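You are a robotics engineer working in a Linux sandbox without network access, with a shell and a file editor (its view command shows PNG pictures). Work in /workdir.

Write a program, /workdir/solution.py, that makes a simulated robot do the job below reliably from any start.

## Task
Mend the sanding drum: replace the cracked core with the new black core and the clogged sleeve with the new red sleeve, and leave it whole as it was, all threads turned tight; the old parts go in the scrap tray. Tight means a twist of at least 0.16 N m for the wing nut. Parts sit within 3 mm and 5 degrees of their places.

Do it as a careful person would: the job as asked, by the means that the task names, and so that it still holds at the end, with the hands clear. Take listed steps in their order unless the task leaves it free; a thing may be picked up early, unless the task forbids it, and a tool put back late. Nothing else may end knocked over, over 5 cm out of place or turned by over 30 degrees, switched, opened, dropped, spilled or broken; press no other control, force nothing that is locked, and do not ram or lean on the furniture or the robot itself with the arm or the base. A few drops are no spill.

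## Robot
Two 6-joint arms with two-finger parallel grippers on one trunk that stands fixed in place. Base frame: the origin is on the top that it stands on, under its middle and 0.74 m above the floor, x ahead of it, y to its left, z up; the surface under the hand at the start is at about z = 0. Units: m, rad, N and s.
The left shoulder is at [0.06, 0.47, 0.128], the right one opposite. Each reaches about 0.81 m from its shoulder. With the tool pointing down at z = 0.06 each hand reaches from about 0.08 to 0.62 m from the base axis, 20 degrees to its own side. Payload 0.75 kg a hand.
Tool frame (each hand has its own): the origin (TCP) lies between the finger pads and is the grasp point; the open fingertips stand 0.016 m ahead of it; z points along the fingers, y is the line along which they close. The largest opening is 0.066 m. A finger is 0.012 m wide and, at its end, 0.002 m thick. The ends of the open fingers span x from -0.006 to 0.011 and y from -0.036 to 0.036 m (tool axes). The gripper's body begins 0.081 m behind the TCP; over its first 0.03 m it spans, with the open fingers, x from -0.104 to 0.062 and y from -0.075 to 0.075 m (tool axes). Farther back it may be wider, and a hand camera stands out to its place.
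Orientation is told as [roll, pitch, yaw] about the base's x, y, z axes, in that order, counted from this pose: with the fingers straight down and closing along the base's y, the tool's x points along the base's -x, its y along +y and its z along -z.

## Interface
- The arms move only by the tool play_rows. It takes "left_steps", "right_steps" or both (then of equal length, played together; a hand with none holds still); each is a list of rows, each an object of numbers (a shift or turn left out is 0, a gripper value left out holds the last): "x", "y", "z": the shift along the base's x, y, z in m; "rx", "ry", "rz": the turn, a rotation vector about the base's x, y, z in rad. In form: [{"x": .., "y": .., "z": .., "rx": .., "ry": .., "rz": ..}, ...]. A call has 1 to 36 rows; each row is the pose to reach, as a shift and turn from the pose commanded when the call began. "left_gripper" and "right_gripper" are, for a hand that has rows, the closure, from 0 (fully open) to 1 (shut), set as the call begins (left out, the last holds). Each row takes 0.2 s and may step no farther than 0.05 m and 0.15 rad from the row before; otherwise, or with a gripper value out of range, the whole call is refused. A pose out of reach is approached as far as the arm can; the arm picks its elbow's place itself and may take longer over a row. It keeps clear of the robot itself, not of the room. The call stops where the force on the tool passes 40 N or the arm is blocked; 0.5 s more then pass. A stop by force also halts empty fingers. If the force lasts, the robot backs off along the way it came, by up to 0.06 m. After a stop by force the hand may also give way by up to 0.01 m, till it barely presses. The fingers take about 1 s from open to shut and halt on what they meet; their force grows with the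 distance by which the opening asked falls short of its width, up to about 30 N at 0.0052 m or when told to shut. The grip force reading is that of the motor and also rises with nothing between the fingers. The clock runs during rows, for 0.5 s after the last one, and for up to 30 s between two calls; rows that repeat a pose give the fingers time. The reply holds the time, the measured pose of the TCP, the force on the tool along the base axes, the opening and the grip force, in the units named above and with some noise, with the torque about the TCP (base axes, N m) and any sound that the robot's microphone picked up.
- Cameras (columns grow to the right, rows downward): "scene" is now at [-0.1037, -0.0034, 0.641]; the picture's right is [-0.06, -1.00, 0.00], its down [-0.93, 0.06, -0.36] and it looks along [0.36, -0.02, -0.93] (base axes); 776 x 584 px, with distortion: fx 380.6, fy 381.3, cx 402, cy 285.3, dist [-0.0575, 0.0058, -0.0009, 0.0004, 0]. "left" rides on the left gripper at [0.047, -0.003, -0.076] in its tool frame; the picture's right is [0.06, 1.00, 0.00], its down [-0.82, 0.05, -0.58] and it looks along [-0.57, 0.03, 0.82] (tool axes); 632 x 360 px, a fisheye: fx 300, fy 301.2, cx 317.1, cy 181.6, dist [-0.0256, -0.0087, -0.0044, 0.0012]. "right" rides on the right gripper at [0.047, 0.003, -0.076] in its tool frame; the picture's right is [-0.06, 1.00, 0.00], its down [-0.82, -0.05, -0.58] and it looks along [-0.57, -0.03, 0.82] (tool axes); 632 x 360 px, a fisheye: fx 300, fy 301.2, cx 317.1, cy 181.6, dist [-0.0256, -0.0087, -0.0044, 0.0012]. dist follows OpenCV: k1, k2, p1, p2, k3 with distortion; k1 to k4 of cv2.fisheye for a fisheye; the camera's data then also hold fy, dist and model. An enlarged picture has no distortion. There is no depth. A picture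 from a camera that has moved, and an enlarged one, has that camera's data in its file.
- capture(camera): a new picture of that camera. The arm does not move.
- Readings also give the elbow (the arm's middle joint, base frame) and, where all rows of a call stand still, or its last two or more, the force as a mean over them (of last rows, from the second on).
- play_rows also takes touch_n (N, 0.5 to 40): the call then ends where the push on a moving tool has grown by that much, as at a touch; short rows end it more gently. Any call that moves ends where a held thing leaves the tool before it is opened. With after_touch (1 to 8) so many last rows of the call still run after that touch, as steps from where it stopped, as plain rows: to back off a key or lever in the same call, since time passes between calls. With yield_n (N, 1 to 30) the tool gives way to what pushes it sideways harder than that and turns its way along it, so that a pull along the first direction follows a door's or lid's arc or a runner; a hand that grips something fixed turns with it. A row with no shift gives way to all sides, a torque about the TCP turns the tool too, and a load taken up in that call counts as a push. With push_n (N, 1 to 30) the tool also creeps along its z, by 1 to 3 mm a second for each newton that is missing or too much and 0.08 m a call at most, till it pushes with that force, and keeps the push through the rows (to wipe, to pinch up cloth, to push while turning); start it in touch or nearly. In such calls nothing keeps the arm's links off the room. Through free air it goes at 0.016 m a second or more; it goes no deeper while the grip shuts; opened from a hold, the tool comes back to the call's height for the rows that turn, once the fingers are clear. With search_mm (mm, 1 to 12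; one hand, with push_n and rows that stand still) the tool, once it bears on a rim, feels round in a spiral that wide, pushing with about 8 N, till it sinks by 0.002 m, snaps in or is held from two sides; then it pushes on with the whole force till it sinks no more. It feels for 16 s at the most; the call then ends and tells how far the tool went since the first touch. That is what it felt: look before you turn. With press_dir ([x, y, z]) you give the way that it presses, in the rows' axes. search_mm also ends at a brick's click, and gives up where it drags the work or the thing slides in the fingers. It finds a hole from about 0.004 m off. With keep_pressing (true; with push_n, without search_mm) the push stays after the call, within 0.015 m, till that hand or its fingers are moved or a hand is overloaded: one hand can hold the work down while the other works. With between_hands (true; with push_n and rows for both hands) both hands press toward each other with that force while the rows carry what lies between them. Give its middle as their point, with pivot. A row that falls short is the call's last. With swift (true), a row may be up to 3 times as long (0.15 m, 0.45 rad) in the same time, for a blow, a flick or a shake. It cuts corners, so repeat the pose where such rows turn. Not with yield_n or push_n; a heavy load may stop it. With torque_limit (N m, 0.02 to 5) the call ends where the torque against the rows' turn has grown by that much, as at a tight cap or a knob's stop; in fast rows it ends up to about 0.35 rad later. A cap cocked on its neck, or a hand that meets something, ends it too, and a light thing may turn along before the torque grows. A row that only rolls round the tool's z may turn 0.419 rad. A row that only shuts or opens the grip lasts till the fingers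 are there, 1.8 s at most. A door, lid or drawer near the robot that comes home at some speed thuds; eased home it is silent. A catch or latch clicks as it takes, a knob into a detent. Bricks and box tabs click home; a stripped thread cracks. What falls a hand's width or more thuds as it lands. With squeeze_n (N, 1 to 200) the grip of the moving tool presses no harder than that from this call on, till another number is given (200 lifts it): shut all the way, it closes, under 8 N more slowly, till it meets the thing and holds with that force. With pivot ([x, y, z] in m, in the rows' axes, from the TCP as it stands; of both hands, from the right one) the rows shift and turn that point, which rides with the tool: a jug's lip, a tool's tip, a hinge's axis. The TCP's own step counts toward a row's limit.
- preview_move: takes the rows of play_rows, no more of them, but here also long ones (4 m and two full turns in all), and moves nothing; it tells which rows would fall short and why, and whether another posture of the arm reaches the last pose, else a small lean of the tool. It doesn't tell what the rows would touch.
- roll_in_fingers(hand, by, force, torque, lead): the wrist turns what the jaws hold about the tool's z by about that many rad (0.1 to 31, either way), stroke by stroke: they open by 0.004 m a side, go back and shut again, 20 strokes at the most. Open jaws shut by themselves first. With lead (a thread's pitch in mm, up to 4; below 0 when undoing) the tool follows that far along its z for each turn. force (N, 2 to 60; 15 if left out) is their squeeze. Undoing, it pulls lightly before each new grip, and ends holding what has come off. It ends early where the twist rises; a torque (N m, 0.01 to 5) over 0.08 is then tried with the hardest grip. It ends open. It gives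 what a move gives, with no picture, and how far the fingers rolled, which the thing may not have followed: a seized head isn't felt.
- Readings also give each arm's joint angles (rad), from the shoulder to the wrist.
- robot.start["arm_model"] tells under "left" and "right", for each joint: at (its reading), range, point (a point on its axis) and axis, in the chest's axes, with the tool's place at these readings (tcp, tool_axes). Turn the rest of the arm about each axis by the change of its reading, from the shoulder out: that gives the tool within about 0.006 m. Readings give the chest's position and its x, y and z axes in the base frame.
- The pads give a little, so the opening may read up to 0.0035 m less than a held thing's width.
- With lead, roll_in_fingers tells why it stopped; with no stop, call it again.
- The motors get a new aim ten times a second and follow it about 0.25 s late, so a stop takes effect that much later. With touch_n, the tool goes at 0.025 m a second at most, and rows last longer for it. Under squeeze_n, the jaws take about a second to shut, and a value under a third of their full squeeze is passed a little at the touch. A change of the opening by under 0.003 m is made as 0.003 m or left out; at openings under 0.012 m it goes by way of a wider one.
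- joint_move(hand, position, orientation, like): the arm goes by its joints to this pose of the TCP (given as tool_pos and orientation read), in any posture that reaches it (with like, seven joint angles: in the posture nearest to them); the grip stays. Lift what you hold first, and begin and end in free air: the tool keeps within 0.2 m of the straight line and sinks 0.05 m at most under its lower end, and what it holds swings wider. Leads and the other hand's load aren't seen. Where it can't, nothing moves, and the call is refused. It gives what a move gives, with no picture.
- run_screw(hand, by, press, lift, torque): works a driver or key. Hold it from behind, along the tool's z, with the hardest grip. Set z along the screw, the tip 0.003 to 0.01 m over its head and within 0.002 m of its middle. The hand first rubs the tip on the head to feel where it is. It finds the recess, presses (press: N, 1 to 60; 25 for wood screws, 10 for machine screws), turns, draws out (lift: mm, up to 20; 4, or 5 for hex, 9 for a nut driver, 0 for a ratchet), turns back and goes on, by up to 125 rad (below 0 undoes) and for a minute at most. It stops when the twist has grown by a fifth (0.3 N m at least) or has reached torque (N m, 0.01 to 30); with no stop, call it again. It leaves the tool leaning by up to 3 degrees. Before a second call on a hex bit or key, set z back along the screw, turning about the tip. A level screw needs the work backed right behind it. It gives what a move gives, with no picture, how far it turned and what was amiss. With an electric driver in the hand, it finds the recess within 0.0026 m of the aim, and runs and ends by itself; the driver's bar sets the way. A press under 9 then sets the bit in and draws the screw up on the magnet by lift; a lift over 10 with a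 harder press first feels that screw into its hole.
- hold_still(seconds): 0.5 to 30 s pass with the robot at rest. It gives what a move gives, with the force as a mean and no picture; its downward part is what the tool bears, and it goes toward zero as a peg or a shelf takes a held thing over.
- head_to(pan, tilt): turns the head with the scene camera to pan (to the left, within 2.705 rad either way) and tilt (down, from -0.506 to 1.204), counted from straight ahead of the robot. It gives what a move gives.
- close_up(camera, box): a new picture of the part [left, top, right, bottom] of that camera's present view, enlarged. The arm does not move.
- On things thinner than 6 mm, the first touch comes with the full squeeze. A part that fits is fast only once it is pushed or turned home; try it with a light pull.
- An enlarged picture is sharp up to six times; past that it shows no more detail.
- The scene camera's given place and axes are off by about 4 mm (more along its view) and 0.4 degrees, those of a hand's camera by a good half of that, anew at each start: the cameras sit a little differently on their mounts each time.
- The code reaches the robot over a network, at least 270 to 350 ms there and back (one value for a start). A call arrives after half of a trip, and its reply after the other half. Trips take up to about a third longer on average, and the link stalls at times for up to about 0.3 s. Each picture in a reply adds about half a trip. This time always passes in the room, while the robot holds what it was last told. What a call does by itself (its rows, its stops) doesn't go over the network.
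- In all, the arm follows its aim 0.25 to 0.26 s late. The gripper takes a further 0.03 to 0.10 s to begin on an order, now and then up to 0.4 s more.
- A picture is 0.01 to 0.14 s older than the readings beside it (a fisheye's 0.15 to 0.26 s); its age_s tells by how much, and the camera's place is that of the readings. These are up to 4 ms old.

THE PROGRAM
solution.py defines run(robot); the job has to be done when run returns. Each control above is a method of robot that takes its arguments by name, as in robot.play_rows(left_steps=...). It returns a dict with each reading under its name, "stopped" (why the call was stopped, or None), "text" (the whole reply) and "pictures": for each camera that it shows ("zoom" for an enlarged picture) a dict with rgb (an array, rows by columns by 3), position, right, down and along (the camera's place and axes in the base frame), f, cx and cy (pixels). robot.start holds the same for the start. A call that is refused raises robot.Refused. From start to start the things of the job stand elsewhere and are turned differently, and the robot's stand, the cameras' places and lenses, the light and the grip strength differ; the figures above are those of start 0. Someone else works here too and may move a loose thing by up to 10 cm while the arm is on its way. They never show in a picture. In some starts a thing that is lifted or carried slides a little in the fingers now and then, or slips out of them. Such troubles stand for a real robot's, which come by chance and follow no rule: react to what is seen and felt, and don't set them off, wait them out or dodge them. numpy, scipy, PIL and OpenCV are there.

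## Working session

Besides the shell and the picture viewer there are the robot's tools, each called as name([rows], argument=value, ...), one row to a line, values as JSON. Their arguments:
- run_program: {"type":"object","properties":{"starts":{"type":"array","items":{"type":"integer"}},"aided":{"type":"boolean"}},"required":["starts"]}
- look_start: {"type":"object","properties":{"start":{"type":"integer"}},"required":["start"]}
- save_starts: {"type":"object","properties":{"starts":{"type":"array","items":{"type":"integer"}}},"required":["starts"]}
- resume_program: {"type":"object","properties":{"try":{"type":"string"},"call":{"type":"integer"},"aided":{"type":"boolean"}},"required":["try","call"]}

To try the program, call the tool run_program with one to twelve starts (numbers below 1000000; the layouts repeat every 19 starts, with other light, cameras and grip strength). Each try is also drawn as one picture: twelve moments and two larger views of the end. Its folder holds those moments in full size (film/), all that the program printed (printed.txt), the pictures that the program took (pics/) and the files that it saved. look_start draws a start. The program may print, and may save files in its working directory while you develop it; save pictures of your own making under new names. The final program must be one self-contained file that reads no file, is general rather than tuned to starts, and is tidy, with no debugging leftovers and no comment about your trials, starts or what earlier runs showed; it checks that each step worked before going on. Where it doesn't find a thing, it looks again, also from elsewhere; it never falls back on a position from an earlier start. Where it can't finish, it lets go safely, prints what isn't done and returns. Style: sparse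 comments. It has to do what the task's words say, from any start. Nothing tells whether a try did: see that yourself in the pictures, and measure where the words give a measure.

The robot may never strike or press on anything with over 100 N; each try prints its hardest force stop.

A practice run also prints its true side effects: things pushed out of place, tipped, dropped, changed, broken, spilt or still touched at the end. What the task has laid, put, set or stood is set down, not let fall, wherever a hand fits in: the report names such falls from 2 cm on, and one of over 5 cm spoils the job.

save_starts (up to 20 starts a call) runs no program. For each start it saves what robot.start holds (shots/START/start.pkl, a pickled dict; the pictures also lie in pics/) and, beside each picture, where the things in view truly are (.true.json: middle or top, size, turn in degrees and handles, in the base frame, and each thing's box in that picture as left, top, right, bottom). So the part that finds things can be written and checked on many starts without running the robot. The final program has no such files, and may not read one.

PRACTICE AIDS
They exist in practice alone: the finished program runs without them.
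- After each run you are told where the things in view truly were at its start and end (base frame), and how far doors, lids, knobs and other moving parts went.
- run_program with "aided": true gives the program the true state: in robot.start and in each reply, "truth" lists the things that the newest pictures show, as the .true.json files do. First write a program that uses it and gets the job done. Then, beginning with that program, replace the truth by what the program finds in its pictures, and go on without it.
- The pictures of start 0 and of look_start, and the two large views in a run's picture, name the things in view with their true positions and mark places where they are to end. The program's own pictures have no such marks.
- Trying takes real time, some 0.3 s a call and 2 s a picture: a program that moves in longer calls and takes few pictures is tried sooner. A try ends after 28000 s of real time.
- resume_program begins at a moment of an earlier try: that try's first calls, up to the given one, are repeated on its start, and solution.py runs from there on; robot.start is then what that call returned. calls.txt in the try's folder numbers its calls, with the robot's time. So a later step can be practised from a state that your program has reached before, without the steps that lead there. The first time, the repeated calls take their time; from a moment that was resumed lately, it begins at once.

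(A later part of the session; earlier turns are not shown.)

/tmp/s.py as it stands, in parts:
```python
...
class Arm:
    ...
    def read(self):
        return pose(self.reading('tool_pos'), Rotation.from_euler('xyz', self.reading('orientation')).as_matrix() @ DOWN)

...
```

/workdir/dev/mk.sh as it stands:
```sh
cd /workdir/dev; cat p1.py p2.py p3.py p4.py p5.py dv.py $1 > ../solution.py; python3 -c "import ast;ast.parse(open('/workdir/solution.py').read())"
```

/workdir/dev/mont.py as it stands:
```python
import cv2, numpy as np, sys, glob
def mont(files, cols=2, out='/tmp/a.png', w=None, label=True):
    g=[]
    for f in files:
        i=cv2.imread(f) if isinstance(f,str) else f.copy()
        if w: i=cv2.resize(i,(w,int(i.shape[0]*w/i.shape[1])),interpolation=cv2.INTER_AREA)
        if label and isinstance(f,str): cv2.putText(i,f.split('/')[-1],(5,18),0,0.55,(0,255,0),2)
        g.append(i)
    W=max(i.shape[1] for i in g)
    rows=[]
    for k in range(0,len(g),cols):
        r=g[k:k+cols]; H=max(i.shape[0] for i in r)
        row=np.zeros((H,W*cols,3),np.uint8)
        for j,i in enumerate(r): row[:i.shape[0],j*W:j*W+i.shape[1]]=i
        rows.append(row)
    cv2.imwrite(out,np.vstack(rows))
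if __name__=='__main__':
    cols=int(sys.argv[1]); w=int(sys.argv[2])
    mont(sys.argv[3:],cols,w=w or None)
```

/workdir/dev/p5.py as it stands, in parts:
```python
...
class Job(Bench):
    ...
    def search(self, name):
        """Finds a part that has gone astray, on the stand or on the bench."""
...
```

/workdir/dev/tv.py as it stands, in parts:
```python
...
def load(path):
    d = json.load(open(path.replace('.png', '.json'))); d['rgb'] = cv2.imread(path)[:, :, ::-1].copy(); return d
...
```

View /workdir/runs/053_start143/film.png

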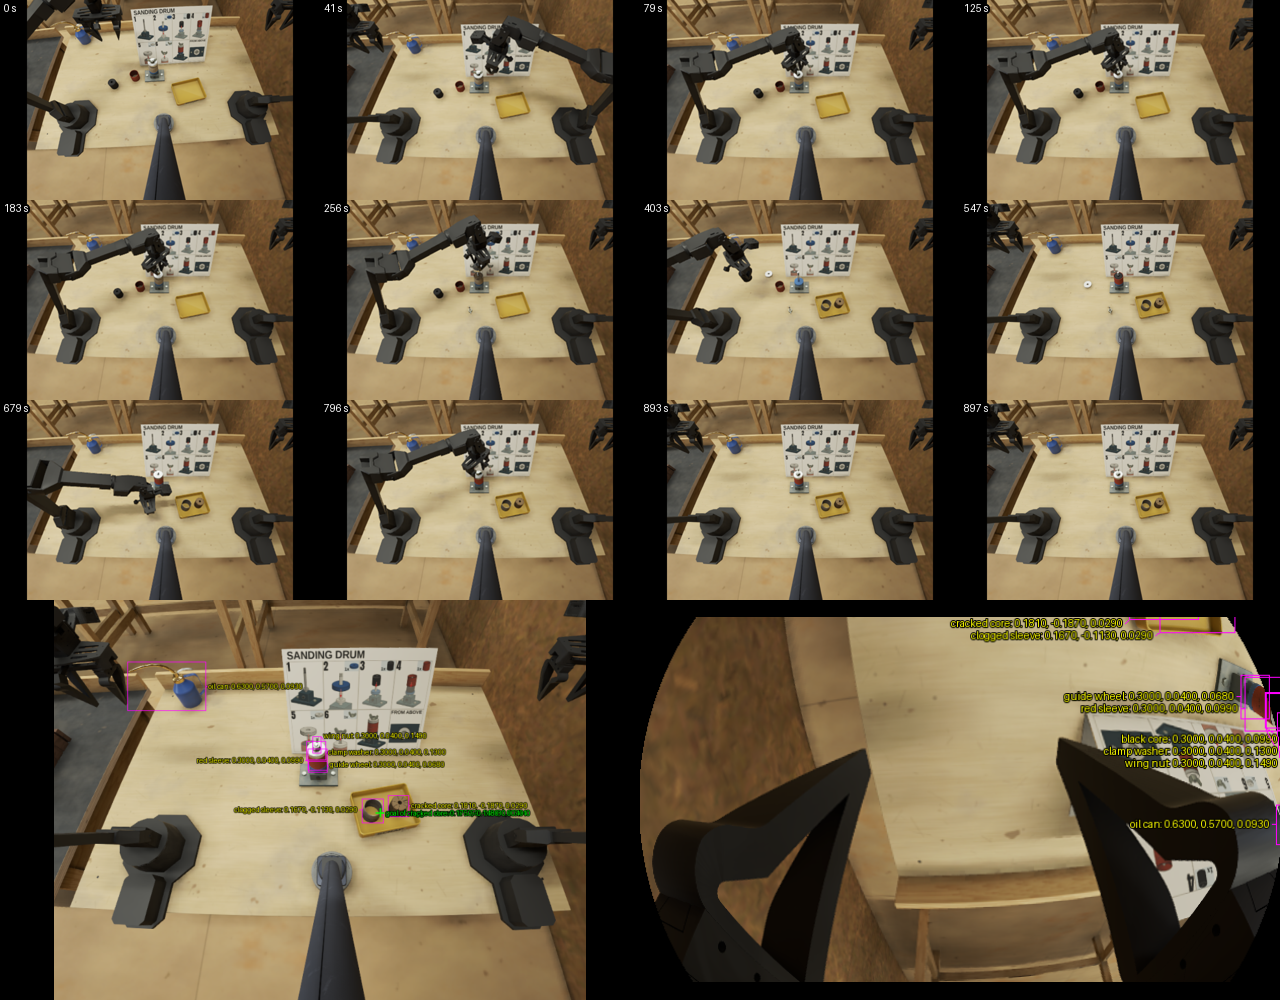

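```bash
cd /workdir/runs/053_start143/pics; python3 /workdir/dev/mont.py 6 260 168_zoom.png 308_zoom.png 313_zoom.png 315_zoom.png 328_zoom.png 330_zoom.png 335_scene.png 336_zoom.png 338_zoom.png 344_zoom.png 356_zoom.png 368_zoom.png 374_zoom.png 386_zoom.png 394_zoom.png 401_zoom.png 413_zoom.png 424_zoom.png 431_zoom.png 442_zoom.png 452_zoom.png 454_zoom.png 508_zoom.png 516_zoom.png
```

```text
(no output)
```

View /tmp/a.png

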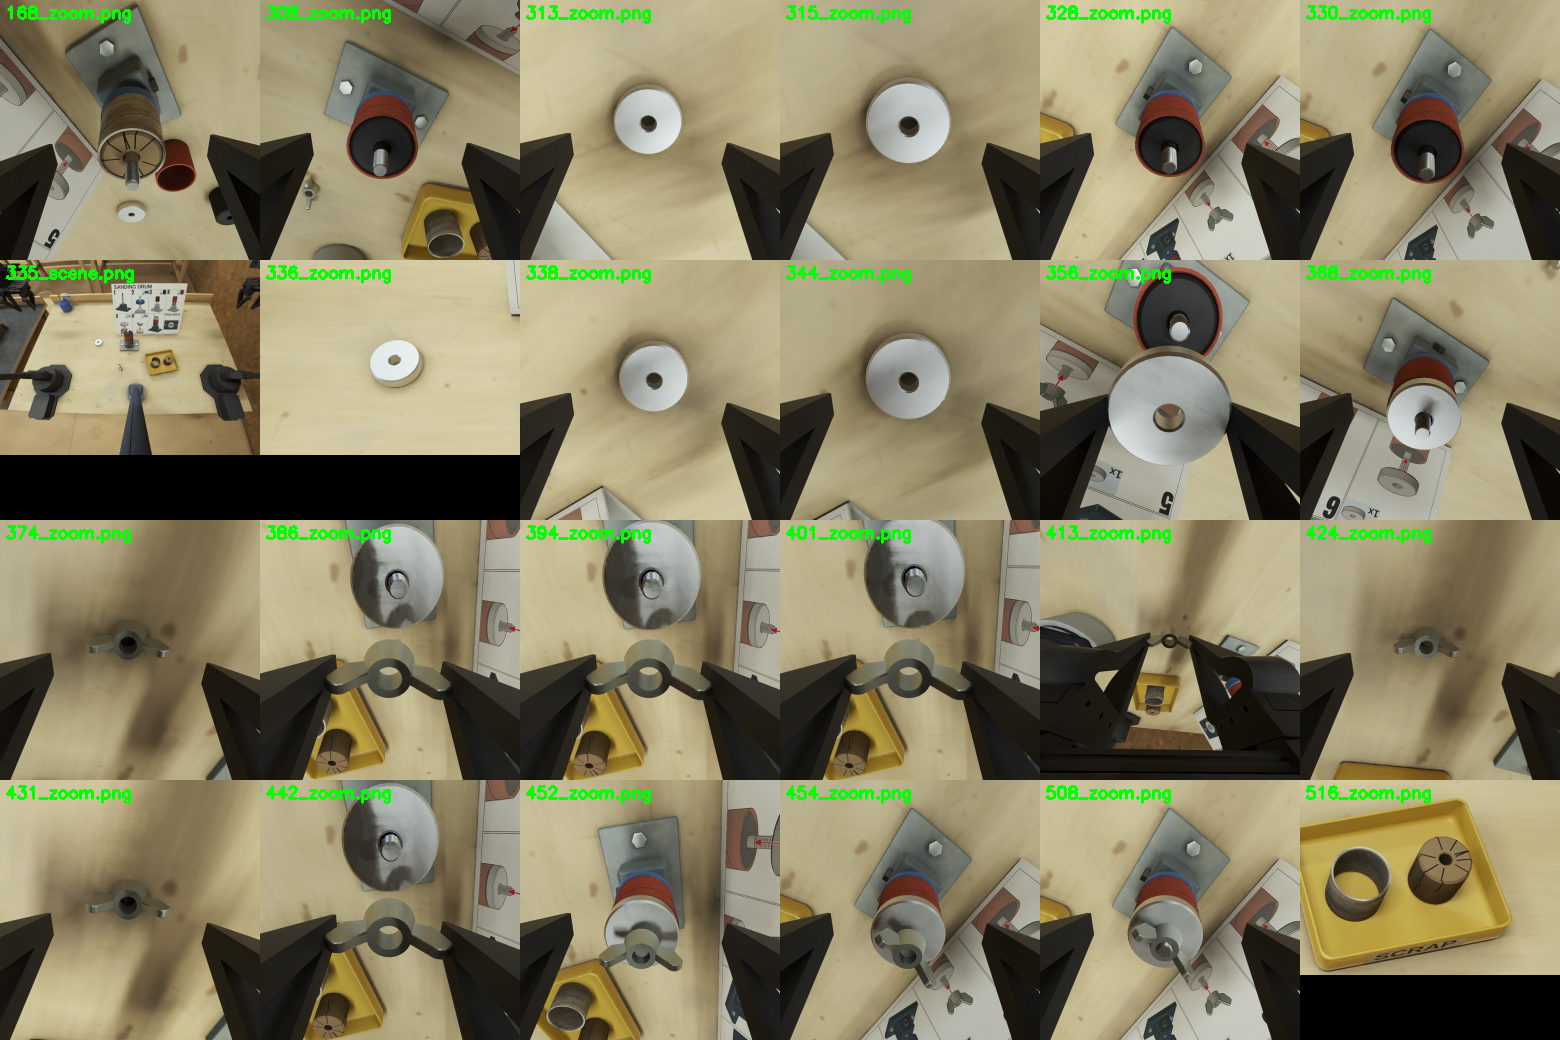

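```bash
cd /workdir/dev; cat e13.py; sh mk.sh e13.py
```

```text
def run(robot):
    dev(robot)
```

run_program(starts=[142,143], aided=true)

```text
start 142: the program ran to its end; ended at 779 s after 373 calls; force stops 0; side effects: none; picture: runs/054_start142/film.png
truly, at the start (base frame, m): guide wheel middle [0.25, 0.04, 0.068], turned -90.0 degrees; black core middle [0.131, -0.012, 0.025], turned 65.0 degrees; red sleeve middle [0.299, 0.209, 0.025], turned -87.0 degrees; clamp washer middle [0.25, 0.04, 0.13], turned -90.0 degrees; wing nut middle [0.25, 0.04, 0.149], turned -90.0 degrees; clogged sleeve middle [0.25, 0.04, 0.099], turned -90.0 degrees; scrap tray top [0.224, -0.226, 0.004], turned -85.0 degrees; leaflet middle [0.5, 0.057, 0.133], turned -84.0 degrees; scrap tray middle [0.224, -0.226, 0.018], turned -85.0 degrees
truly, at the end (base frame, m): guide wheel middle [0.249, 0.04, 0.068], turned -90.0 degrees; black core middle [0.25, 0.039, 0.099], turned -74.0 degrees; red sleeve middle [0.249, 0.04, 0.099], turned -105.0 degrees; clamp washer middle [0.25, 0.04, 0.13], turned -90.0 degrees; wing nut middle [0.25, 0.04, 0.149], turned 29.0 degrees; cracked core middle [0.227, -0.263, 0.029], turned -68.0 degrees; clogged sleeve middle [0.22, -0.19, 0.029], turned -71.0 degrees; scrap tray top [0.225, -0.225, 0.004], turned -85.0 degrees; scrap tray middle [0.225, -0.225, 0.018], turned -85.0 degrees; oil can middle [0.58, 0.57, 0.093], turned -60.0 degrees
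mended 373 775s

start 143: the program ran to its end; ended at 877 s after 438 calls; force stops 0; side effects: none; picture: runs/054_start143/film.png
truly, at the start (base frame, m): guide wheel middle [0.3, 0.04, 0.068], turned -90.0 degrees; black core middle [0.247, 0.283, 0.025], turned 170.0 degrees; red sleeve middle [0.294, 0.157, 0.025], turned -171.0 degrees; clamp washer middle [0.3, 0.04, 0.13], turned -90.0 degrees; wing nut middle [0.3, 0.04, 0.149], turned -90.0 degrees; clogged sleeve middle [0.3, 0.04, 0.099], turned -90.0 degrees; scrap tray top [0.174, -0.149, 0.004], turned -79.0 degrees; leaflet middle [0.482, -0.077, 0.133], turned -89.0 degrees
truly, at the end (base frame, m): guide wheel middle [0.301, 0.04, 0.068], turned -88.0 degrees; black core middle [0.301, 0.04, 0.099], turned 60.0 degrees; red sleeve middle [0.301, 0.04, 0.099], turned 153.0 degrees; clamp washer middle [0.3, 0.041, 0.13], turned -4.0 degrees; wing nut middle [0.3, 0.04, 0.149], turned 109.0 degrees; cracked core middle [0.181, -0.188, 0.029], turned -45.0 degrees; clogged sleeve middle [0.168, -0.112, 0.029], turned -33.0 degrees; scrap tray top [0.175, -0.148, 0.004], turned -79.0 degrees; oil can middle [0.63, 0.57, 0.093], turned -60.0 degrees
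Trying again: the black core does not go on.
mended 438 873s
```

```bash
cd /workdir/dev; cp old/final_053.py ../solution.py; awk '/STEP carry black core stand/{f=1} /STEP carry red sleeve/{f=0} f' /workdir/runs/054_start143/trace.txt | cut -c1-200; echo; awk '/STEP carry wing nut stand/{f=1} /STEP tighten/{f=0} f' /workdir/runs/054_start143/trace.txt | cut -c1-200
```

```text
186 376s STEP carry black core stand
189 380s   plan ('black core', 'stand', 0.003) -> left yaw -0.77 tilt 0.00 end 0.00
191 384s     match see_part q1.00 [252.4 284.3  -0.3] r[0. 0. 0.] d [ 1.2  3.6 -0.3]
191 384s   see_part black core [247 283  25] y170.0 t0
193 386s     match see_part q0.98 [252.9 284.3  -0.4] r[0.1 0.  1.5] d [ 0.5  0.  -0.1]
193 386s   see_part black core [247 283  25] y170.0 t0
199 395s   settle miss [-0.2 -0.5 -0.6] l [254.8 281.7  30.8] F[-5.2  2.9  0.4] w0.0660 
201 403s   pick l [253.5 285.6 172.7] r[  0.   -0.1 -43.7] F[ 1.2 -1.4 -5.7] w0.0434 black core [248 284 198] y171.0 t0
204 408s     match see_held q0.99 [276.4  30.3 169.3] r[  -0.5    0.3 -160.8] d [-0.7 -1.2 -1.2]
204 408s   see_held l [276.4  30.3 169.3] r[  -0.5    0.3 -160.8] F[-6.2 11.9 -6.4] w0.0434 black core [273  31 196] y54.0 t0
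204 408s     fit see_spindle q0.74 [304.5  39.4   0.3] r[ 0.   0.2 -1.8] d [-0.3 -1.8  0.3]
204 408s     fit see_spindle q0.85 [307.1  40.2   0.3] r[-0.   0.  -1.8] d [ 2.   0.9 -0. ]
207 414s   settle miss [ 0.1 -0.1  0.8] l [307.4  40.  161.1] r[   0.3   -0.4 -160.6] F[  5.7 -10.4  -0.6] w0.0434 black core [303  40 188] y54.0 t1
211 419s     match see_held q1.00 [279.1  30.9 172.1] r[  -0.5    0.4 -160.6] d [-0.3  0.1  0. ]
211 419s   see_held l [279.1  30.9 172.1] r[  -0.5    0.4 -160.6] F[  7.2 -15.8   5. ] w0.0434 black core [276  31 199] y54.0 t0
211 419s     fit see_spindle q0.77 [304.9  39.1  -1.7] r[-0.1 -0.1 -1.7] d [-2.2 -1.2 -2. ]
211 419s     fit see_spindle q1.00 [304.8  39.5  -1.7] r[-0.  -0.  -1.7] d [-0.   0.1 -0.1]
213 422s   settle miss [-0.2  0.5  0.2] l [304.6  39.9 158.5] r[  -0.1   -0.2 -160.7] F[  9.2 -14.4   2.6] w0.0434 black core [301  40 185] y54.0 t0
217 428s     match see_held q0.65 [278.7  29.4 173.9] r[  -3.2   -0.5 -160.8] d [0.  0.  1.2]
217 428s     match see_held q0.64 [278.7  29.  173.5] r[  -2.2   -0.5 -161.7] d [ 0.1 -0.4 15.8]
217 428s     match see_held q0.21 [274.4  25.2 147.8] r[  -4.2   -0.3 -161.2] d [-4.2 -4.2  5.1]
217 428s   see_held l [278.7  29.4 173.9] r[  -3.2   -0.5 -160.8] F[  8.1 -14.6   3.8] w0.0454 black core [275  30 200] y53.0 t0
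217 428s     fit see_spindle q0.77 [304.8  39.   -1.8] r[-0.1 -0.  -1.7] d [ 0.  -0.5 -0. ]
217 428s     fit see_spindle q1.00 [304.8  39.4  -1.8] r[-0.  -0.  -1.7] d [ 0.   0.1 -0. ]
220 433s   settle miss [-0.5  0.2  0.9] l [304.2  39.7 159.1] r[  -0.2    0.4 -160.8] F[-5.5 11.  -5.8] w0.0454 black core [300  39 185] y53.0 t2
222 437s MISHAP thread_on Mishap('the black core does not go on') ['thread_on:1329']
225 442s     match see_held q0.98 [170.3 207.7  61.4] r[ -0.   -0.3 -65.9] d [-0.6 -0.6 -0.6]
225 442s   see_held l [170.3 207.7  61.4] r[ -0.   -0.3 -65.9] F[0.6 0.4 3.5] w0.0451 black core [165 207  87] y152.0 t2
230 450s   release l [170.2 210.5  -0.1] r[  0.1   0.  -66.5] F[-1.1  2.8 11. ] w0.0451 black core [165 209  25] y152.0 t1
235 458s     match see_part q1.00 [169.8 210.6  -0.6] r[  0.    0.1 -66. ] d [-0.2  0.6 -0.6]
235 458s   see_part black core [165 210  25] y152.0 t0
236 461s STEP carry black core stand
238 461s   plan ('black core', 'stand', 0.003) -> left yaw -1.16 tilt 0.00 end 0.00
240 464s     match see_part q1.00 [169.9 210.4  -0.5] r[  0.1   0.  -65.7] d [ 0.1 -0.1  0.1]
240 464s   see_part black core [165 210  25] y152.0 t0
242 466s     match see_part q1.00 [170.3 210.9  -0.6] r[  0.1   0.  -67. ] d [ 0.4  0.4 -0.1]
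242 466s   see_part black core [165 210  25] y152.0 t0
248 475s   settle miss [-0.4  0.3 -0.6] l [171.1 208.5  30.6] F[ 2.9 -6.7 -1.8] w0.0660 
250 482s   pick l [171.9 210.2 173.6] r[  0.2   0.2 -66.3] F[-0.4 -1.1 -5.1] w0.0432 black core [167 209 199] y152.0 t0
253 487s     match see_held q1.00 [277.3  30.  163.7] r[  -0.4    1.3 -160.3] d [-0.6 -1.  -0.9]
253 487s   see_held l [277.3  30.  163.7] r[  -0.4    1.3 -160.3] F[-5.6 11.2 -4.9] w0.0432 black core [274  30 191] y58.0 t1
253 487s     fit see_spindle q0.73 [304.3  39.4   0.2] r[ 0.   0.3 -1.7] d [-0.5  0.1  2. ]
253 487s     fit see_spindle q1.00 [305.1  39.5   0.1] r[-0.   0.  -1.7] d [ 0.1  0.  -0.1]
259 495s   settle miss [0.9 0.5 0.1] l [306.1  39.9 160.3] r[   0.3   -0.1 -160.6] F[  8.6 -14.9   3.3] w0.0432 black core [302  40 187] y58.0 t0
263 500s     match see_held q1.00 [277.8  30.9 174.3] r[  -0.1    0.3 -160.9] d [0.1 0.4 0.1]
263 500s   see_held l [277.8  30.9 174.3] r[  -0.1    0.3 -160.9] F[  7.8 -14.7   3.2] w0.0432 black core [274  31 201] y57.0 t0
263 500s     fit see_spindle q0.75 [304.3  39.7   0.3] r[ 0.   0.3 -1.8] d [-0.8  0.2  0.2]
263 500s     fit see_spindle q1.00 [305.   39.7   0.3] r[-0.   0.  -1.8] d [ 0.1  0.  -0.1]
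267 507s   settle miss [-0.5  0.1 -0.7] l [304.5  39.9 159.6] r[  -0.1    0.3 -160.7] F[-6.5 10.8 -5.2] w0.0432 black core [301  40 186] y58.0 t0
274 519s   release l [304.3  39.8  72.4] r[   0.     0.1 -160.8] F[-0.2 -1.6  8.3] w0.0446 black core [300  40  99] y61.0 t0
279 527s     match see_stand q0.67 [303.7  41.1   0.2] r[-0.1  0.6 -1.7] d [-1.3  1.4 -0. ]
279 527s     match see_stand q1.00 [303.7  41.   -0.4] r[-0.1  0.5 -1.7] d [-1.4  1.3 -0.7]
279 527s   see_stand l [304.9  41.3  -0.4] r[ 0.   0.  -1.7] off [  9.   1.   2. -32. -24. -17.] nut z145.5 yaw 3 n1 
279 527s   carry black core [300  40  99] y61.0 t0

338 620s STEP carry wing nut stand
340 620s   plan ('wing nut', 'stand', 0.003) -> left yaw -1.33 tilt 0.00 end 0.00
342 627s     match see_part q0.91 [149.3  91.4  -0.5] r[  0.    0.  -76.5] d [-0.2  1.2  0. ]
342 627s   see_part wing nut [144  89  12] y-165.0 t0
344 629s     match see_part q0.87 [149.9  91.4  -1.3] r[ -0.1  -0.1 -76.6] d [ 0.6 -0.  -0.8]
344 629s   see_part wing nut [144  89  12] y-165.0 t0
350 638s   settle miss [-0.3  0.6 -0.7] l [150.2  89.1  19. ] F[ 2.4 -8.1 -4. ] w0.0660 
352 645s   pick l [149.5  90.1 184.4] r[ -0.3  -0.3 -76.4] F[ 1.3 -1.9 -4.6] w0.0449 wing nut [146  89 198] y-164.0 t0
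355 648s     match see_held q0.86 [299.   17.9 181. ] r[   0.7    0.3 -103.5] d [1.9 0.6 1. ]
355 648s   see_held l [299.   17.9 181. ] r[   0.7    0.3 -103.5] F[ 4.7 -7.9  3. ] w0.0449 wing nut [294  16 193] y169.0 t0
355 648s     fit see_spindle q0.98 [306.   41.6  -0.5] r[ 0.1 -0.1 -2. ] d [ 1.7 -1.1 -0.5]
355 648s     fit see_spindle q1.00 [306.3  41.3  -0.5] r[ 0.  0. -2.] d [ 0.4 -0.1 -0. ]
359 654s   settle miss [-0.2  0.  -0.8] l [306.   41.3 158.7] r[  -0.2    0.1 -103.5] F[ 0.   0.1 -5.3] w0.0449 wing nut [301  40 171] y169.0 t1
363 660s     match see_held q0.85 [299.3  13.8 172.5] r[   0.     0.2 -103.4] d [-0.4 -0.1  0.2]
363 660s   see_held l [299.3  13.8 172.5] r[   0.     0.2 -103.4] F[-6.5 13.3 -5.8] w0.0449 wing nut [294  12 185] y169.0 t1
363 660s     fit see_spindle q0.97 [305.9  41.6  -0.5] r[ 0.1 -0.1 -2. ] d [-0.4  0.3  0. ]
363 660s     fit see_spindle q0.95 [306.1  41.4  -0.6] r[ 0.  0. -2.] d [ 0.3 -0.1 -0. ]
365 664s   settle miss [ 0.5 -0.1  0.4] l [306.6  41.3 159.8] r[   0.     0.1 -103.4] F[ 5.2 -7.6  3. ] w0.0449 wing nut [301  40 172] y169.0 t1
369 669s     match see_held q0.85 [299.4  14.1 172.5] r[   0.2   -0.1 -103.4] d [ 0.4 -0.  -0.3]
369 669s   see_held l [299.4  14.1 172.5] r[   0.2   -0.1 -103.4] F[-6.4 13.5 -6.3] w0.0449 wing nut [294  13 185] y169.0 t1
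369 669s     fit see_spindle q0.97 [306.   41.6  -0.7] r[ 0.1 -0.1 -2. ] d [-0.   0.2 -0.1]
369 669s     fit see_spindle q1.00 [306.2  41.3  -0.7] r[ 0.  0. -2.] d [ 0.3 -0.2 -0. ]
371 673s   settle miss [-0.2 -0.3 -0.1] l [306.   41.1 159.3] r[   0.2    0.1 -103.5] F[  8.9 -14.1   2.3] w0.0449 wing nut [301  40 172] y169.0 t1
373 677s   release l [305.3  41.2 145. ] r[  -0.2   -0.4 -103.4] F[ 0.5 -2.3 15.2] w0.0449 wing nut [300  40 158] y169.0 t0
378 684s     match see_stand q0.86 [304.2  41.4   0.3] r[-0.4 -0.1 -2. ] d [-2.   0.1  1. ]
378 684s     match see_stand q0.88 [304.2  41.4   0.3] r[-0.4 -0.1 -2. ] d [-2.   0.1  1. ]
378 684s     likeliest see_stand q0.95 [304.1  42.1 145.1] r[-0.1 -0.  76.5]
378 684s   see_stand l [303.9  42.4   0.3] r[ 0.   0.  -1.9] off [  8.  -1.   5. -32. -25. -21.] nut z144.8 yaw -13 n4 wing nut [300  40 158] y169.0 t0
378 684s   carry wing nut [300  40 158] y169.0 t0
```

```bash
cd /workdir/runs/053_start142/pics; ls *.png | tr '\n' ' ' | sed 's/_zoom.png//g'; cat ../printed.txt
```

```text
000_left.png 000_right.png 000_scene.png 008_scene.png 009 012 014 017 019 020 025 027 031 033 037 094 099 111 123 128 141 152 161 174 185 194 208 219 224 226 238 245 251 263 273 279 281 295 301 308 317 328 335 337 349 355 366 383 390 392 396_scene.png 398_scene.png 399 401 406 408 420 433 437 439 451 465 470 472 484 494 496 555 559_scene.png 560_scene.png 561 562_scene.png 563 Trying again: the black core does not go on.
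Trying again: the black core does not go on.
Trying again: the red sleeve is not where it was.
The sanding drum is mended.
```

```bash
cd /workdir/dev; cat > t45.py <<'E'
import re,glob,collections,numpy as np
S=collections.defaultdict(list); G=collections.defaultdict(list)
for p in sorted(glob.glob('/workdir/runs/0[3-5]*/trace.txt')):
    run=p.split('/')[3]
    if int(run[:3])<36: continue
    lines=open(p).read().split('\n'); tries=0; name=None; armed=False
    for l in lines:
        m=re.search(r"plan \('([a-z ]+)', '(\w+)'.*-> (\w+)",l)
        if m and m[3]!='NONE': name,target=m[1],m[2]; tries=0; armed=False
        if name is None or target!='stand': continue
        if ' fit see_spindle' in l: armed=True
        if armed and 'settle miss' in l: tries+=1; armed=False
        if ' release ' in l and tries: S[name].append(tries); tries=0
        if 'does not go on' in l: S[name].append(9); G[name].append(run); tries=0
        elif 'MISHAP' in l: tries=0
for n,v in S.items(): print(n,len(v),sorted(collections.Counter(v).items()),G[n])
E
python3 t45.py
```

```text
black core 54 [(1, 48), (2, 4), (3, 1), (9, 1)] ['054_start143']
red sleeve 54 [(1, 54)] []
washer 52 [(1, 52)] []
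wing nut 50 [(1, 48), (2, 1), (3, 1)] []
clogged sleeve 2 [(1, 2)] []
cracked core 4 [(1, 2), (2, 1), (9, 1)] ['051_start120']
```

```bash
cd /workdir/runs/053_start142/pics; python3 /workdir/dev/mont.py 6 260 226_zoom.png 238_zoom.png 245_zoom.png 251_zoom.png 263_zoom.png 281_zoom.png 295_zoom.png 301_zoom.png 308_zoom.png 317_zoom.png 337_zoom.png 349_zoom.png 355_zoom.png 366_zoom.png 383_zoom.png 390_zoom.png 392_zoom.png 399_zoom.png
```

```text
(no output)
```

View /tmp/a.png

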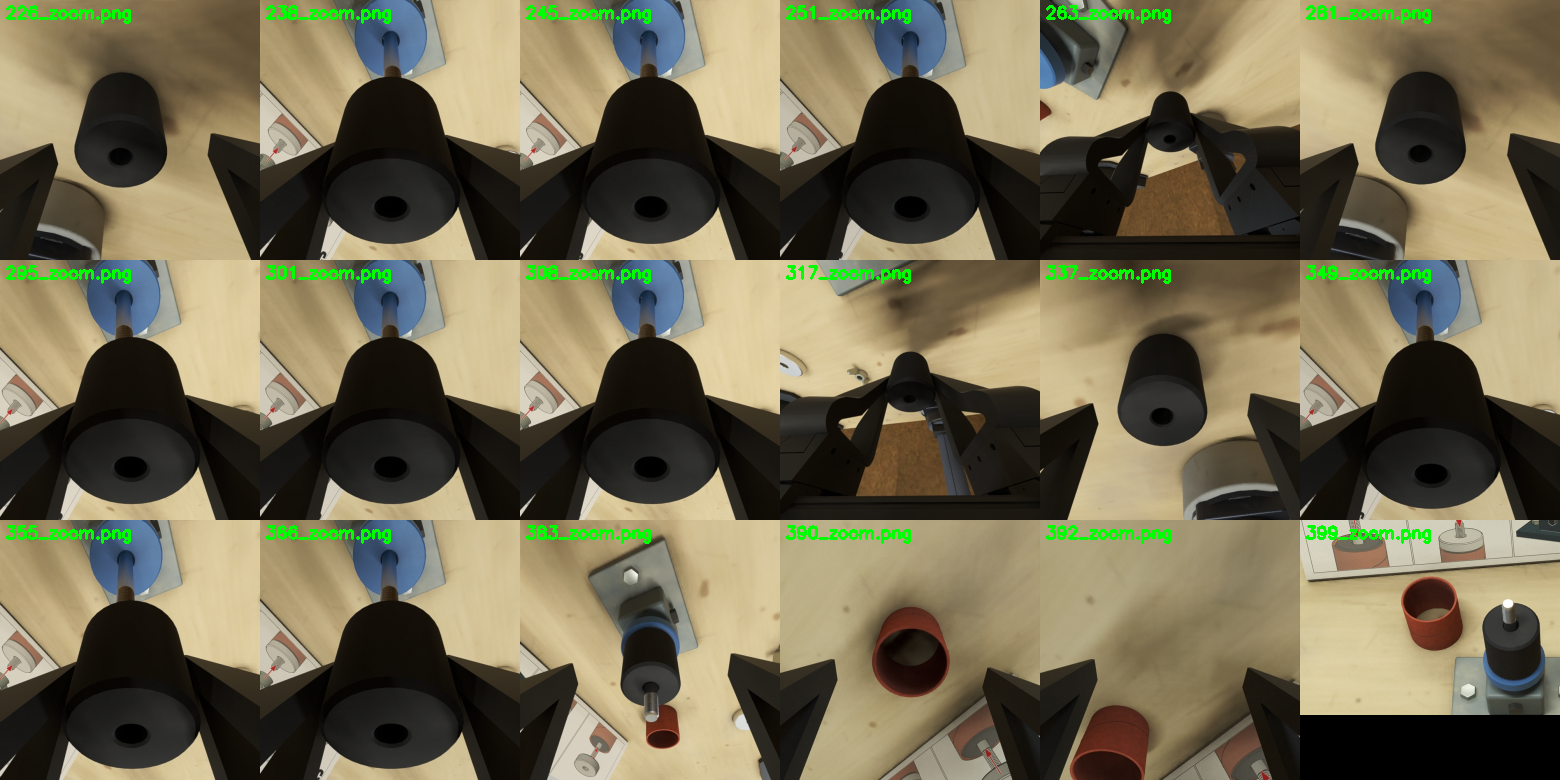

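```bash
cd /workdir/dev; awk '/STEP carry black core stand/{f=1} /STEP carry red sleeve/{f=0} f' /workdir/runs/054_start142/trace.txt | cut -c1-200; cat > t46.py <<'E'
import re,glob,collections,numpy as np
for p in sorted(glob.glob('/workdir/runs/0[3-5]*/trace.txt')):
    run=p.split('/')[3]
    if int(run[:3])<36: continue
    name=None; rows=[]
    for l in open(p):
        m=re.search(r"plan \('([a-z ]+)', '(\w+)'.*-> (\w+) yaw (\S+) tilt (\S+) end (\S+)",l)
        if m: name,target,tilt=m[1],m[2],m[6]; qs=[]; rows=[]
        if name!='black core' or target!='stand': continue
        m=re.search(r'fit see_spindle q(\S+)',l)
        if m: qs.append(m[1])
        if qs and 'settle miss' in l: rows.append('/'.join(qs)+' '+re.search(r'miss (\[[^\]]*\])',l)[1]); qs=[]
        if rows and (' release ' in l or 'MISHAP' in l):
            if len(rows)>1 or tilt!='0.00' or float(rows[0][5:9])<.85: print(run,tilt,rows)
            rows=[]
E
python3 t46.py; python3 - <<'E'
import pickle
L=pickle.load(open('/workdir/runs/054_start142/log.pkl','rb'))
print([o for o in L[100][3]['truth']][:3])
E
```

```text
186 384s STEP carry black core stand
188 384s   plan ('black core', 'stand', 0.003) -> right yaw 3.66 tilt 0.20 end 0.20
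190 390s     match see_part q1.00 [134.1 -18.    1.1] r[-0.8 -0.3  0.2] d [ 2.3 -2.7  1.1]
190 390s   see_part black core [131 -12  25] y65.0 t0
192 392s     match see_part q1.00 [134.5 -17.1   1.1] r[-1.  -0.3 -1.8] d [ 0.4  0.9 -0. ]
192 392s   see_part black core [131 -12  25] y65.0 t0
199 403s   settle miss [ 0.  -0.4  0.7] r [133.5 -18.1  34. ] F[-0.1  1.1 -1.7] w0.0655 
201 410s   pick r [132.7 -17.6 172.9] r[  -0.1   -0.1 -149.9] F[ -2.1 -13.   -6.5] w0.0437 black core [134 -14 196] y66.0 t0
204 417s     match see_held q0.99 [252.5  43.1 173.2] r[ 0.9 -0.1 68.4] d [-2.5 -2.2 -0.9]
204 417s   see_held r [252.5  43.1 173.2] r[ 0.9 -0.1 68.4] F[ -6.6 -15.1  -7.4] w0.0437 black core [253  45 198] y-75.0 t2
204 417s     fit see_spindle q0.96 [248.8  35.4   0.3] r[-0.  -0.2 -0.3] d [-1.5 -0.1 -0.3]
204 417s     fit see_spindle q0.00 [248.4  35.4   0.3] r[ 0.   0.  -0.3] d [0. 0. 0.]
207 421s   settle miss [-0.1  0.4  0.5] r [248.2  35.8 160.8] r[ 0.   0.1 69.4] F[ 3.8 11.2  1. ] w0.0437 black core [248  38 186] y-74.0 t1
215 435s   release r [250.9  37.5  75.2] r[ 0.6 -0.9 69.4] F[2.5 3.9 4.3] w0.0455 black core [250  39 100] y-74.0 t0
220 444s     match see_stand q0.63 [250.7  37.4  -0.7] r[ 0.8 -0.5 -0.1] d [ 2.4  2.  -1. ]
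220 444s     match see_stand q0.92 [250.5  37.4   0.9] r[ 1.5 -0.3 -0.3] d [2.1 2.  0.6]
220 444s   see_stand r [249.6  33.8   0.7] r[ 0.   0.  -0.3] off [  1.  -3. -14.   3.   6.  40.] nut z145.2 yaw -6 n1 
220 444s   carry black core [250  40  99] y-74.0 t0
041_start81 0.00 ['0.60/0.93 [ 0.3 -0.4 -0.3]', '0.45/0.95 [-0.   0.1  0.1]']
041_start84 0.20 ['0.95/0.00 [0.4 0.4 0.6]']
041_start85 0.35 ['1.00/1.00 [ 0.3 -0.1 -0. ]']
041_start87 0.35 ['1.00/0.00 [-2.6 -0.5  0. ]']
041_start89 0.20 ['1.00/0.00 [ 0.  -0.2  0.1]']
042_start104 0.35 ['0.83/0.00 [-0.4 -0.3 -0.9]']
046_start122 0.20 ['0.97/0.00 [-0.3  0.3 -0.7]']
046_start123 0.35 ['1.00/0.00 [-0.4 -0.   1. ]', '1.00/1.00 [-0.9  0.8 -0.3]', '1.00/0.81 [-0.2  0.4 -0.4]']
046_start125 0.35 ['0.95/0.00 [ 0.6 -0.5  1.2]']
046_start127 0.20 ['0.97/0.00 [-0.   0.5 -0.1]']
048_start123 0.35 ['0.78/0.90 [0.1 0.6 0.5]', '0.82/0.00 [-0.5 -0.3 -0.7]']
048_start129 0.35 ['1.00/0.94 [ 0.1 -0.1  0.7]', '0.98/1.00 [ 0.5 -0.2  0.6]']
051_start122 0.20 ['0.99/0.00 [-0.3 -0.4  0.8]']
054_start142 0.20 ['0.96/0.00 [-0.1  0.4  0.5]']
054_start143 0.00 ['0.74/0.85 [ 0.1 -0.1  0.8]', '0.77/1.00 [-0.2  0.5  0.2]', '0.77/1.00 [-0.5  0.2  0.9]']
054_start143 0.00 ['0.73/1.00 [0.9 0.5 0.1]', '0.75/1.00 [-0.5  0.1 -0.7]']
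[{'name': 'guide wheel', 'centre': [0.25, 0.04, 0.068], 'size': [0.053, 0.053, 0.012], 'yaw': -90.0, 'tilt': 0, 'foot_top_z': [0.062, 0.074]}, {'name': 'black core', 'centre': [0.131, -0.012, 0.025], 'size': [0.046, 0.046, 0.05], 'yaw': 65.0, 'tilt': 0, 'foot_top_z': [0.0, 0.05]}, {'name': 'red sleeve', 'centre': [0.299, 0.209, 0.025], 'size': [0.052, 0.052, 0.049], 'yaw': -87.0, 'tilt': 0, 'foot_top_z': [0.0, 0.049]}]
```

```bash
cd /workdir/dev; cat t36.py; python3 t36.py 054_start143 204 222; python3 t36.py 054_start143 254 274; python3 t36.py 054_start143 356 373
```

```text
from tv import *
def show(run,a,b):
    L=pickle.load(open(f'/workdir/runs/{run}/log.pkl','rb'))
    for n,name,kw,r in L:
        if a<=n<=b and name in('play_rows','joint_move'):
            s='left' if 'left_steps' in kw or kw.get('hand')=='left' else 'right'
            rows=kw.get(s+'_steps',[{}])
            t=[o for o in r.get('truth',[]) if o['name']=='clamp washer']
            print(n,name[:4],len(rows),np.round([1000*rows[-1].get(k,0) for k in 'xyz'],1),kw.get(s+'_gripper'),'p',np.round(np.array(r[s+'_tool_pos'])*1000,1),'o',r[s+'_orientation'],'F',r[s+'_force'],'w',r[s+'_grip_width'],r[s+'_finger_force'],(r['stopped'] or '')[:120], *[(o['centre'],o['tilt']) for o in t])
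if __name__=='__main__': show(sys.argv[1],int(sys.argv[2]),int(sys.argv[3]))
205 play 7 [31.1 10.2 -2.8] None p [300.   43.4 201.4] o [-0.021, -0.024, -2.782] F [-4.9, 8.4, -3.9] w 0.0434 14.3  ([0.405, 0.248, 0.006], 0)
206 play 2 [-2.1  2.8  2.4] None p [299.5  42.9 193.6] o [-0.014, -0.028, -2.787] F [8.9, -15.9, 3.1] w 0.0434 14.2  ([0.405, 0.248, 0.006], 0)
207 play 2 [-0.1 -0.   2.2] None p [300.   43.7 194.9] o [-0.01, -0.024, -2.782] F [5.7, -10.4, -0.6] w 0.0434 14.0  ([0.405, 0.248, 0.006], 0)
208 play 7 [  0.2  -1.1 -26.8] None p [299.6  44.7 184.9] o [-0.004, -0.023, -2.786] F [5.5, -8.6, 12.0] w 0.0434 14.0  ([0.405, 0.248, 0.006], 0)
209 play 4 [ 0.8 -1.2 28.2] None p [299.1  44.9 207.2] o [-0.016, -0.024, -2.787] F [-5.8, 12.3, -6.0] w 0.0434 13.8  ([0.405, 0.248, 0.006], 0)
210 play 3 [-28.7  -6.7   9.5] None p [272.4  34.4 206. ] o [-0.024, -0.028, -2.786] F [7.2, -15.8, 5.0] w 0.0434 13.8  ([0.405, 0.248, 0.006], 0)
212 play 6 [ 27.5   6.7 -21.6] None p [297.3  43.5 197.8] o [-0.024, -0.028, -2.786] F [-2.1, 5.2, -1.0] w 0.0434 13.8  ([0.405, 0.248, 0.006], 0)
213 play 2 [-1.5  1.2  7.6] None p [297.5  43.4 192.3] o [-0.014, -0.026, -2.786] F [9.2, -14.4, 2.6] w 0.0434 14.1  ([0.405, 0.248, 0.006], 0)
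214 play 7 [  1.1  -1.6 -24.1] None p [297.4  42.9 184.2] o [0.0, -0.025, -2.784] F [-1.6, 2.0, 4.6] w 0.0434 13.8  ([0.405, 0.248, 0.006], 0)
215 play 4 [ 0.6 -0.9 28.4] None p [297.8  43.  206.8] o [-0.017, -0.024, -2.793] F [-6.6, 10.5, -6.1] w 0.0454 17.2  ([0.405, 0.248, 0.006], 0)
216 play 3 [-28.7  -6.5   9.1] None p [271.8  33.1 206.5] o [-0.019, -0.024, -2.793] F [8.1, -14.6, 3.8] w 0.0454 17.4  ([0.405, 0.248, 0.006], 0)
218 play 6 [ 27.5   7.3 -22.2] None p [296.3  43.1 195.8] o [-0.019, 0.016, -2.787] F [-3.2, 6.2, -2.7] w 0.0454 17.3  ([0.405, 0.248, 0.006], 0)
219 play 2 [-1.9  1.1  8.1] None p [295.8  42.3 191.2] o [-0.012, 0.012, -2.796] F [8.0, -14.8, 2.6] w 0.0454 17.4  ([0.405, 0.248, 0.006], 0)
220 play 2 [  2.1  -2.7 -10.9] None p [296.   42.7 191.3] o [-0.021, 0.014, -2.791] F [-5.5, 11.0, -5.8] w 0.0454 18.0  ([0.405, 0.248, 0.006], 0)
221 play 7 [-1.2  2.1 -6.8] None p [296.3  42.7 183.4] o [0.0, 0.021, -2.787] F [4.3, -9.2, 8.1] w 0.0454 17.6  ([0.405, 0.248, 0.006], 0)
222 play 4 [ 1.6 -1.7 20.3] None p [297.1  42.4 204.1] o [-0.01, 0.017, -2.785] F [-6.0, 11.0, -6.5] w 0.0454 16.9  ([0.405, 0.248, 0.006], 0)
254 play 6 [27.9  9.   3.5] None p [300.1  42.8 199.9] o [-0.017, -0.031, -2.793] F [-5.0, 8.6, -5.0] w 0.0432 13.3  ([0.405, 0.248, 0.006], 0)
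255 play 2 [-4.1  2.3  5.6] None p [298.3  42.1 195.6] o [-0.007, -0.03, -2.794] F [8.5, -13.1, 3.2] w 0.0432 13.9  ([0.405, 0.248, 0.006], 0)
256 play 2 [  2.7  -0.2 -15.9] None p [297.6  42.9 193.1] o [-0.016, -0.033, -2.794] F [-1.8, 3.4, -0.5] w 0.0432 14.2  ([0.405, 0.248, 0.006], 0)
257 play 2 [ 0.6 -0.2 10.2] None p [297.6  42.9 194.3] o [-0.017, -0.033, -2.794] F [-3.5, 6.0, -5.5] w 0.0432 13.6  ([0.405, 0.248, 0.006], 0)
258 play 2 [-0.8  2.6  4.4] None p [298.6  43.6 195. ] o [-0.017, -0.033, -2.793] F [6.6, -11.7, 1.9] w 0.0432 13.2  ([0.405, 0.248, 0.006], 0)
259 play 2 [-0.9 -0.6 -0.7] None p [299.6  43.9 193.6] o [-0.014, -0.028, -2.791] F [8.6, -14.9, 3.3] w 0.0432 14.1  ([0.405, 0.248, 0.006], 0)
260 play 7 [  0.1  -0.7 -17. ] None p [298.8  44.  184. ] o [-0.002, -0.028, -2.791] F [5.2, -9.7, 7.7] w 0.0432 14.1  ([0.405, 0.248, 0.006], 0)
261 play 4 [ 1.1 -1.8 18.7] None p [298.2  44.2 205.1] o [-0.019, -0.032, -2.794] F [-6.7, 11.0, -6.4] w 0.0432 13.4  ([0.405, 0.248, 0.006], 0)
262 play 3 [-28.8  -6.4  12.6] None p [271.5  34.6 207.5] o [-0.021, -0.032, -2.798] F [7.8, -14.7, 3.2] w 0.0432 14.0  ([0.405, 0.248, 0.006], 0)
264 play 6 [ 30.6   5.3 -17.4] None p [299.9  43.4 200.9] o [-0.014, -0.033, -2.794] F [-7.0, 11.5, -5.3] w 0.0432 14.2  ([0.405, 0.248, 0.006], 0)
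265 play 2 [-4.4  2.8  3.8] None p [299.1  44.  194.1] o [-0.016, -0.033, -2.794] F [7.7, -13.9, 3.4] w 0.0432 13.6  ([0.405, 0.248, 0.006], 0)
266 play 2 [ 0.8 -2.4 -6. ] None p [297.4  42.2 193.7] o [-0.012, -0.033, -2.794] F [-1.4, 1.2, -3.6] w 0.0432 14.4  ([0.405, 0.248, 0.006], 0)
267 play 2 [ 2.4  0.3 -5.7] None p [298.   43.4 192.8] o [-0.019, -0.033, -2.794] F [-6.5, 10.8, -5.2] w 0.0432 13.9  ([0.405, 0.248, 0.006], 0)
268 play 7 [-2.   2.  -5.4] None p [297.7  43.8 176.9] o [-0.014, -0.031, -2.793] F [3.1, -6.6, -0.5] w 0.0446 17.6  ([0.405, 0.248, 0.006], 0)
269 play 4 [ -0.   -0.6 -19.3] None p [297.8  44.1 162.1] o [-0.016, -0.031, -2.791] F [5.7, -10.1, 1.8] w 0.0446 16.8  ([0.405, 0.248, 0.006], 0)
270 play 3 [  0.5  -0.8 -19.7] None p [297.7  43.9 152.7] o [-0.016, -0.03, -2.791] F [0.4, -0.2, 2.0] w 0.0446 17.2  ([0.405, 0.248, 0.006], 0)
271 play 4 [  0.9   0.2 -12.2] None p [297.7  43.7 140.9] o [-0.014, -0.03, -2.789] F [-0.2, -0.8, 3.0] w 0.0446 17.7  ([0.405, 0.248, 0.006], 0)
272 play 4 [  0.2  -0.2 -12.2] None p [298.1  43.3 129. ] o [-0.014, -0.03, -2.789] F [0.5, -0.2, 2.8] w 0.0446 16.9  ([0.405, 0.248, 0.006], 0)
273 play 4 [  0.2  -0.2 -12.2] None p [297.6  43.6 116. ] o [-0.014, -0.03, -2.789] F [-0.1, 0.2, 2.4] w 0.0446 17.4  ([0.405, 0.248, 0.006], 0)
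274 play 4 [  0.2  -0.2 -12.2] None p [297.9  43.2 105.6] o [-0.017, -0.031, -2.787] F [-0.2, -1.6, 8.3] w 0.0446 17.6  ([0.405, 0.248, 0.006], 0)
356 play 6 [  6.6  23.4 -11.4] None p [301.3  42.6 184.4] o [-0.038, -0.012, -1.779] F [7.2, -14.0, 3.3] w 0.0449 22.3  ([0.3, 0.041, 0.13], 0)
357 play 2 [-0.6 -0.8 -6.2] None p [301.3  42.4 178.5] o [-0.04, -0.013, -1.771] F [8.4, -13.1, 2.8] w 0.0449 21.9  ([0.3, 0.041, 0.13], 0)
358 play 2 [-0.2 -0.1  0.7] None p [301.3  42.5 178.7] o [-0.038, -0.012, -1.775] F [1.4, -3.2, -2.0] w 0.0449 22.9  ([0.3, 0.041, 0.13], 0)
359 play 2 [ 0.7 -0.8  2.3] None p [300.6  42.  179.2] o [-0.04, -0.018, -1.775] F [0.0, 0.1, -5.3] w 0.0449 22.1  ([0.3, 0.041, 0.13], 0)
360 play 7 [  0.    0.3 -18.5] None p [300.3  41.8 169.4] o [-0.033, -0.026, -1.768] F [4.0, -6.8, 3.9] w 0.0449 22.6  ([0.3, 0.041, 0.13], 0)
361 play 5 [ 1.6 -1.5 19.7] None p [300.6  41.9 192.6] o [-0.037, -0.019, -1.775] F [-7.1, 10.7, -5.0] w 0.0449 22.6  ([0.3, 0.041, 0.13], 0)
362 play 3 [ -6.9 -26.6   0.5] None p [294.5  15.  192.8] o [-0.038, -0.014, -1.778] F [-6.5, 13.3, -5.8] w 0.0449 23.0  ([0.3, 0.041, 0.13], 0)
364 play 6 [ 5.9 29.8  5.2] None p [301.7  41.7 187.9] o [-0.031, -0.021, -1.775] F [8.0, -14.6, 3.0] w 0.0449 22.5  ([0.3, 0.041, 0.13], 0)
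365 play 2 [ -0.3  -1.2 -15.2] None p [301.5  42.1 180.2] o [-0.037, -0.017, -1.775] F [5.2, -7.6, 3.0] w 0.0449 22.0  ([0.3, 0.041, 0.13], 0)
366 play 7 [  0.1   0.4 -10.8] None p [300.2  42.5 169.3] o [-0.028, -0.028, -1.773] F [4.8, -7.3, 2.4] w 0.0449 22.6  ([0.3, 0.041, 0.13], 0)
367 play 5 [ 1.2 -1.9 20.8] None p [301.4  42.1 192.6] o [-0.035, -0.016, -1.777] F [-6.9, 11.4, -4.0] w 0.0449 22.2  ([0.3, 0.041, 0.13], 0)
368 play 3 [ -7.4 -26.7   0.5] None p [294.1  15.3 193. ] o [-0.033, -0.014, -1.778] F [-6.4, 13.5, -6.3] w 0.0449 23.1  ([0.3, 0.041, 0.13], 0)
370 play 6 [ 5.7 29.5  4.3] None p [300.7  41.6 187.3] o [-0.035, -0.014, -1.775] F [8.3, -15.0, 3.5] w 0.0449 22.6  ([0.3, 0.041, 0.13], 0)
371 play 2 [ 0.2 -0.1 -7.7] None p [300.5  41.8 179.9] o [-0.035, -0.014, -1.776] F [8.9, -14.1, 2.3] w 0.0449 22.2  ([0.3, 0.041, 0.13], 0)
372 play 7 [  0.5  -0.5 -16.9] None p [299.7  42.2 165.8] o [-0.037, -0.019, -1.775] F [7.8, -11.9, 4.5] w 0.0449 22.4  ([0.3, 0.041, 0.13], 0)
373 play 2 [  1.1  -1.  -17. ] None p [299.8  42.1 165.6] o [-0.033, -0.024, -1.773] F [0.5, -2.3, 15.2] w 0.0449 22.6  ([0.3, 0.041, 0.13], 0)
```

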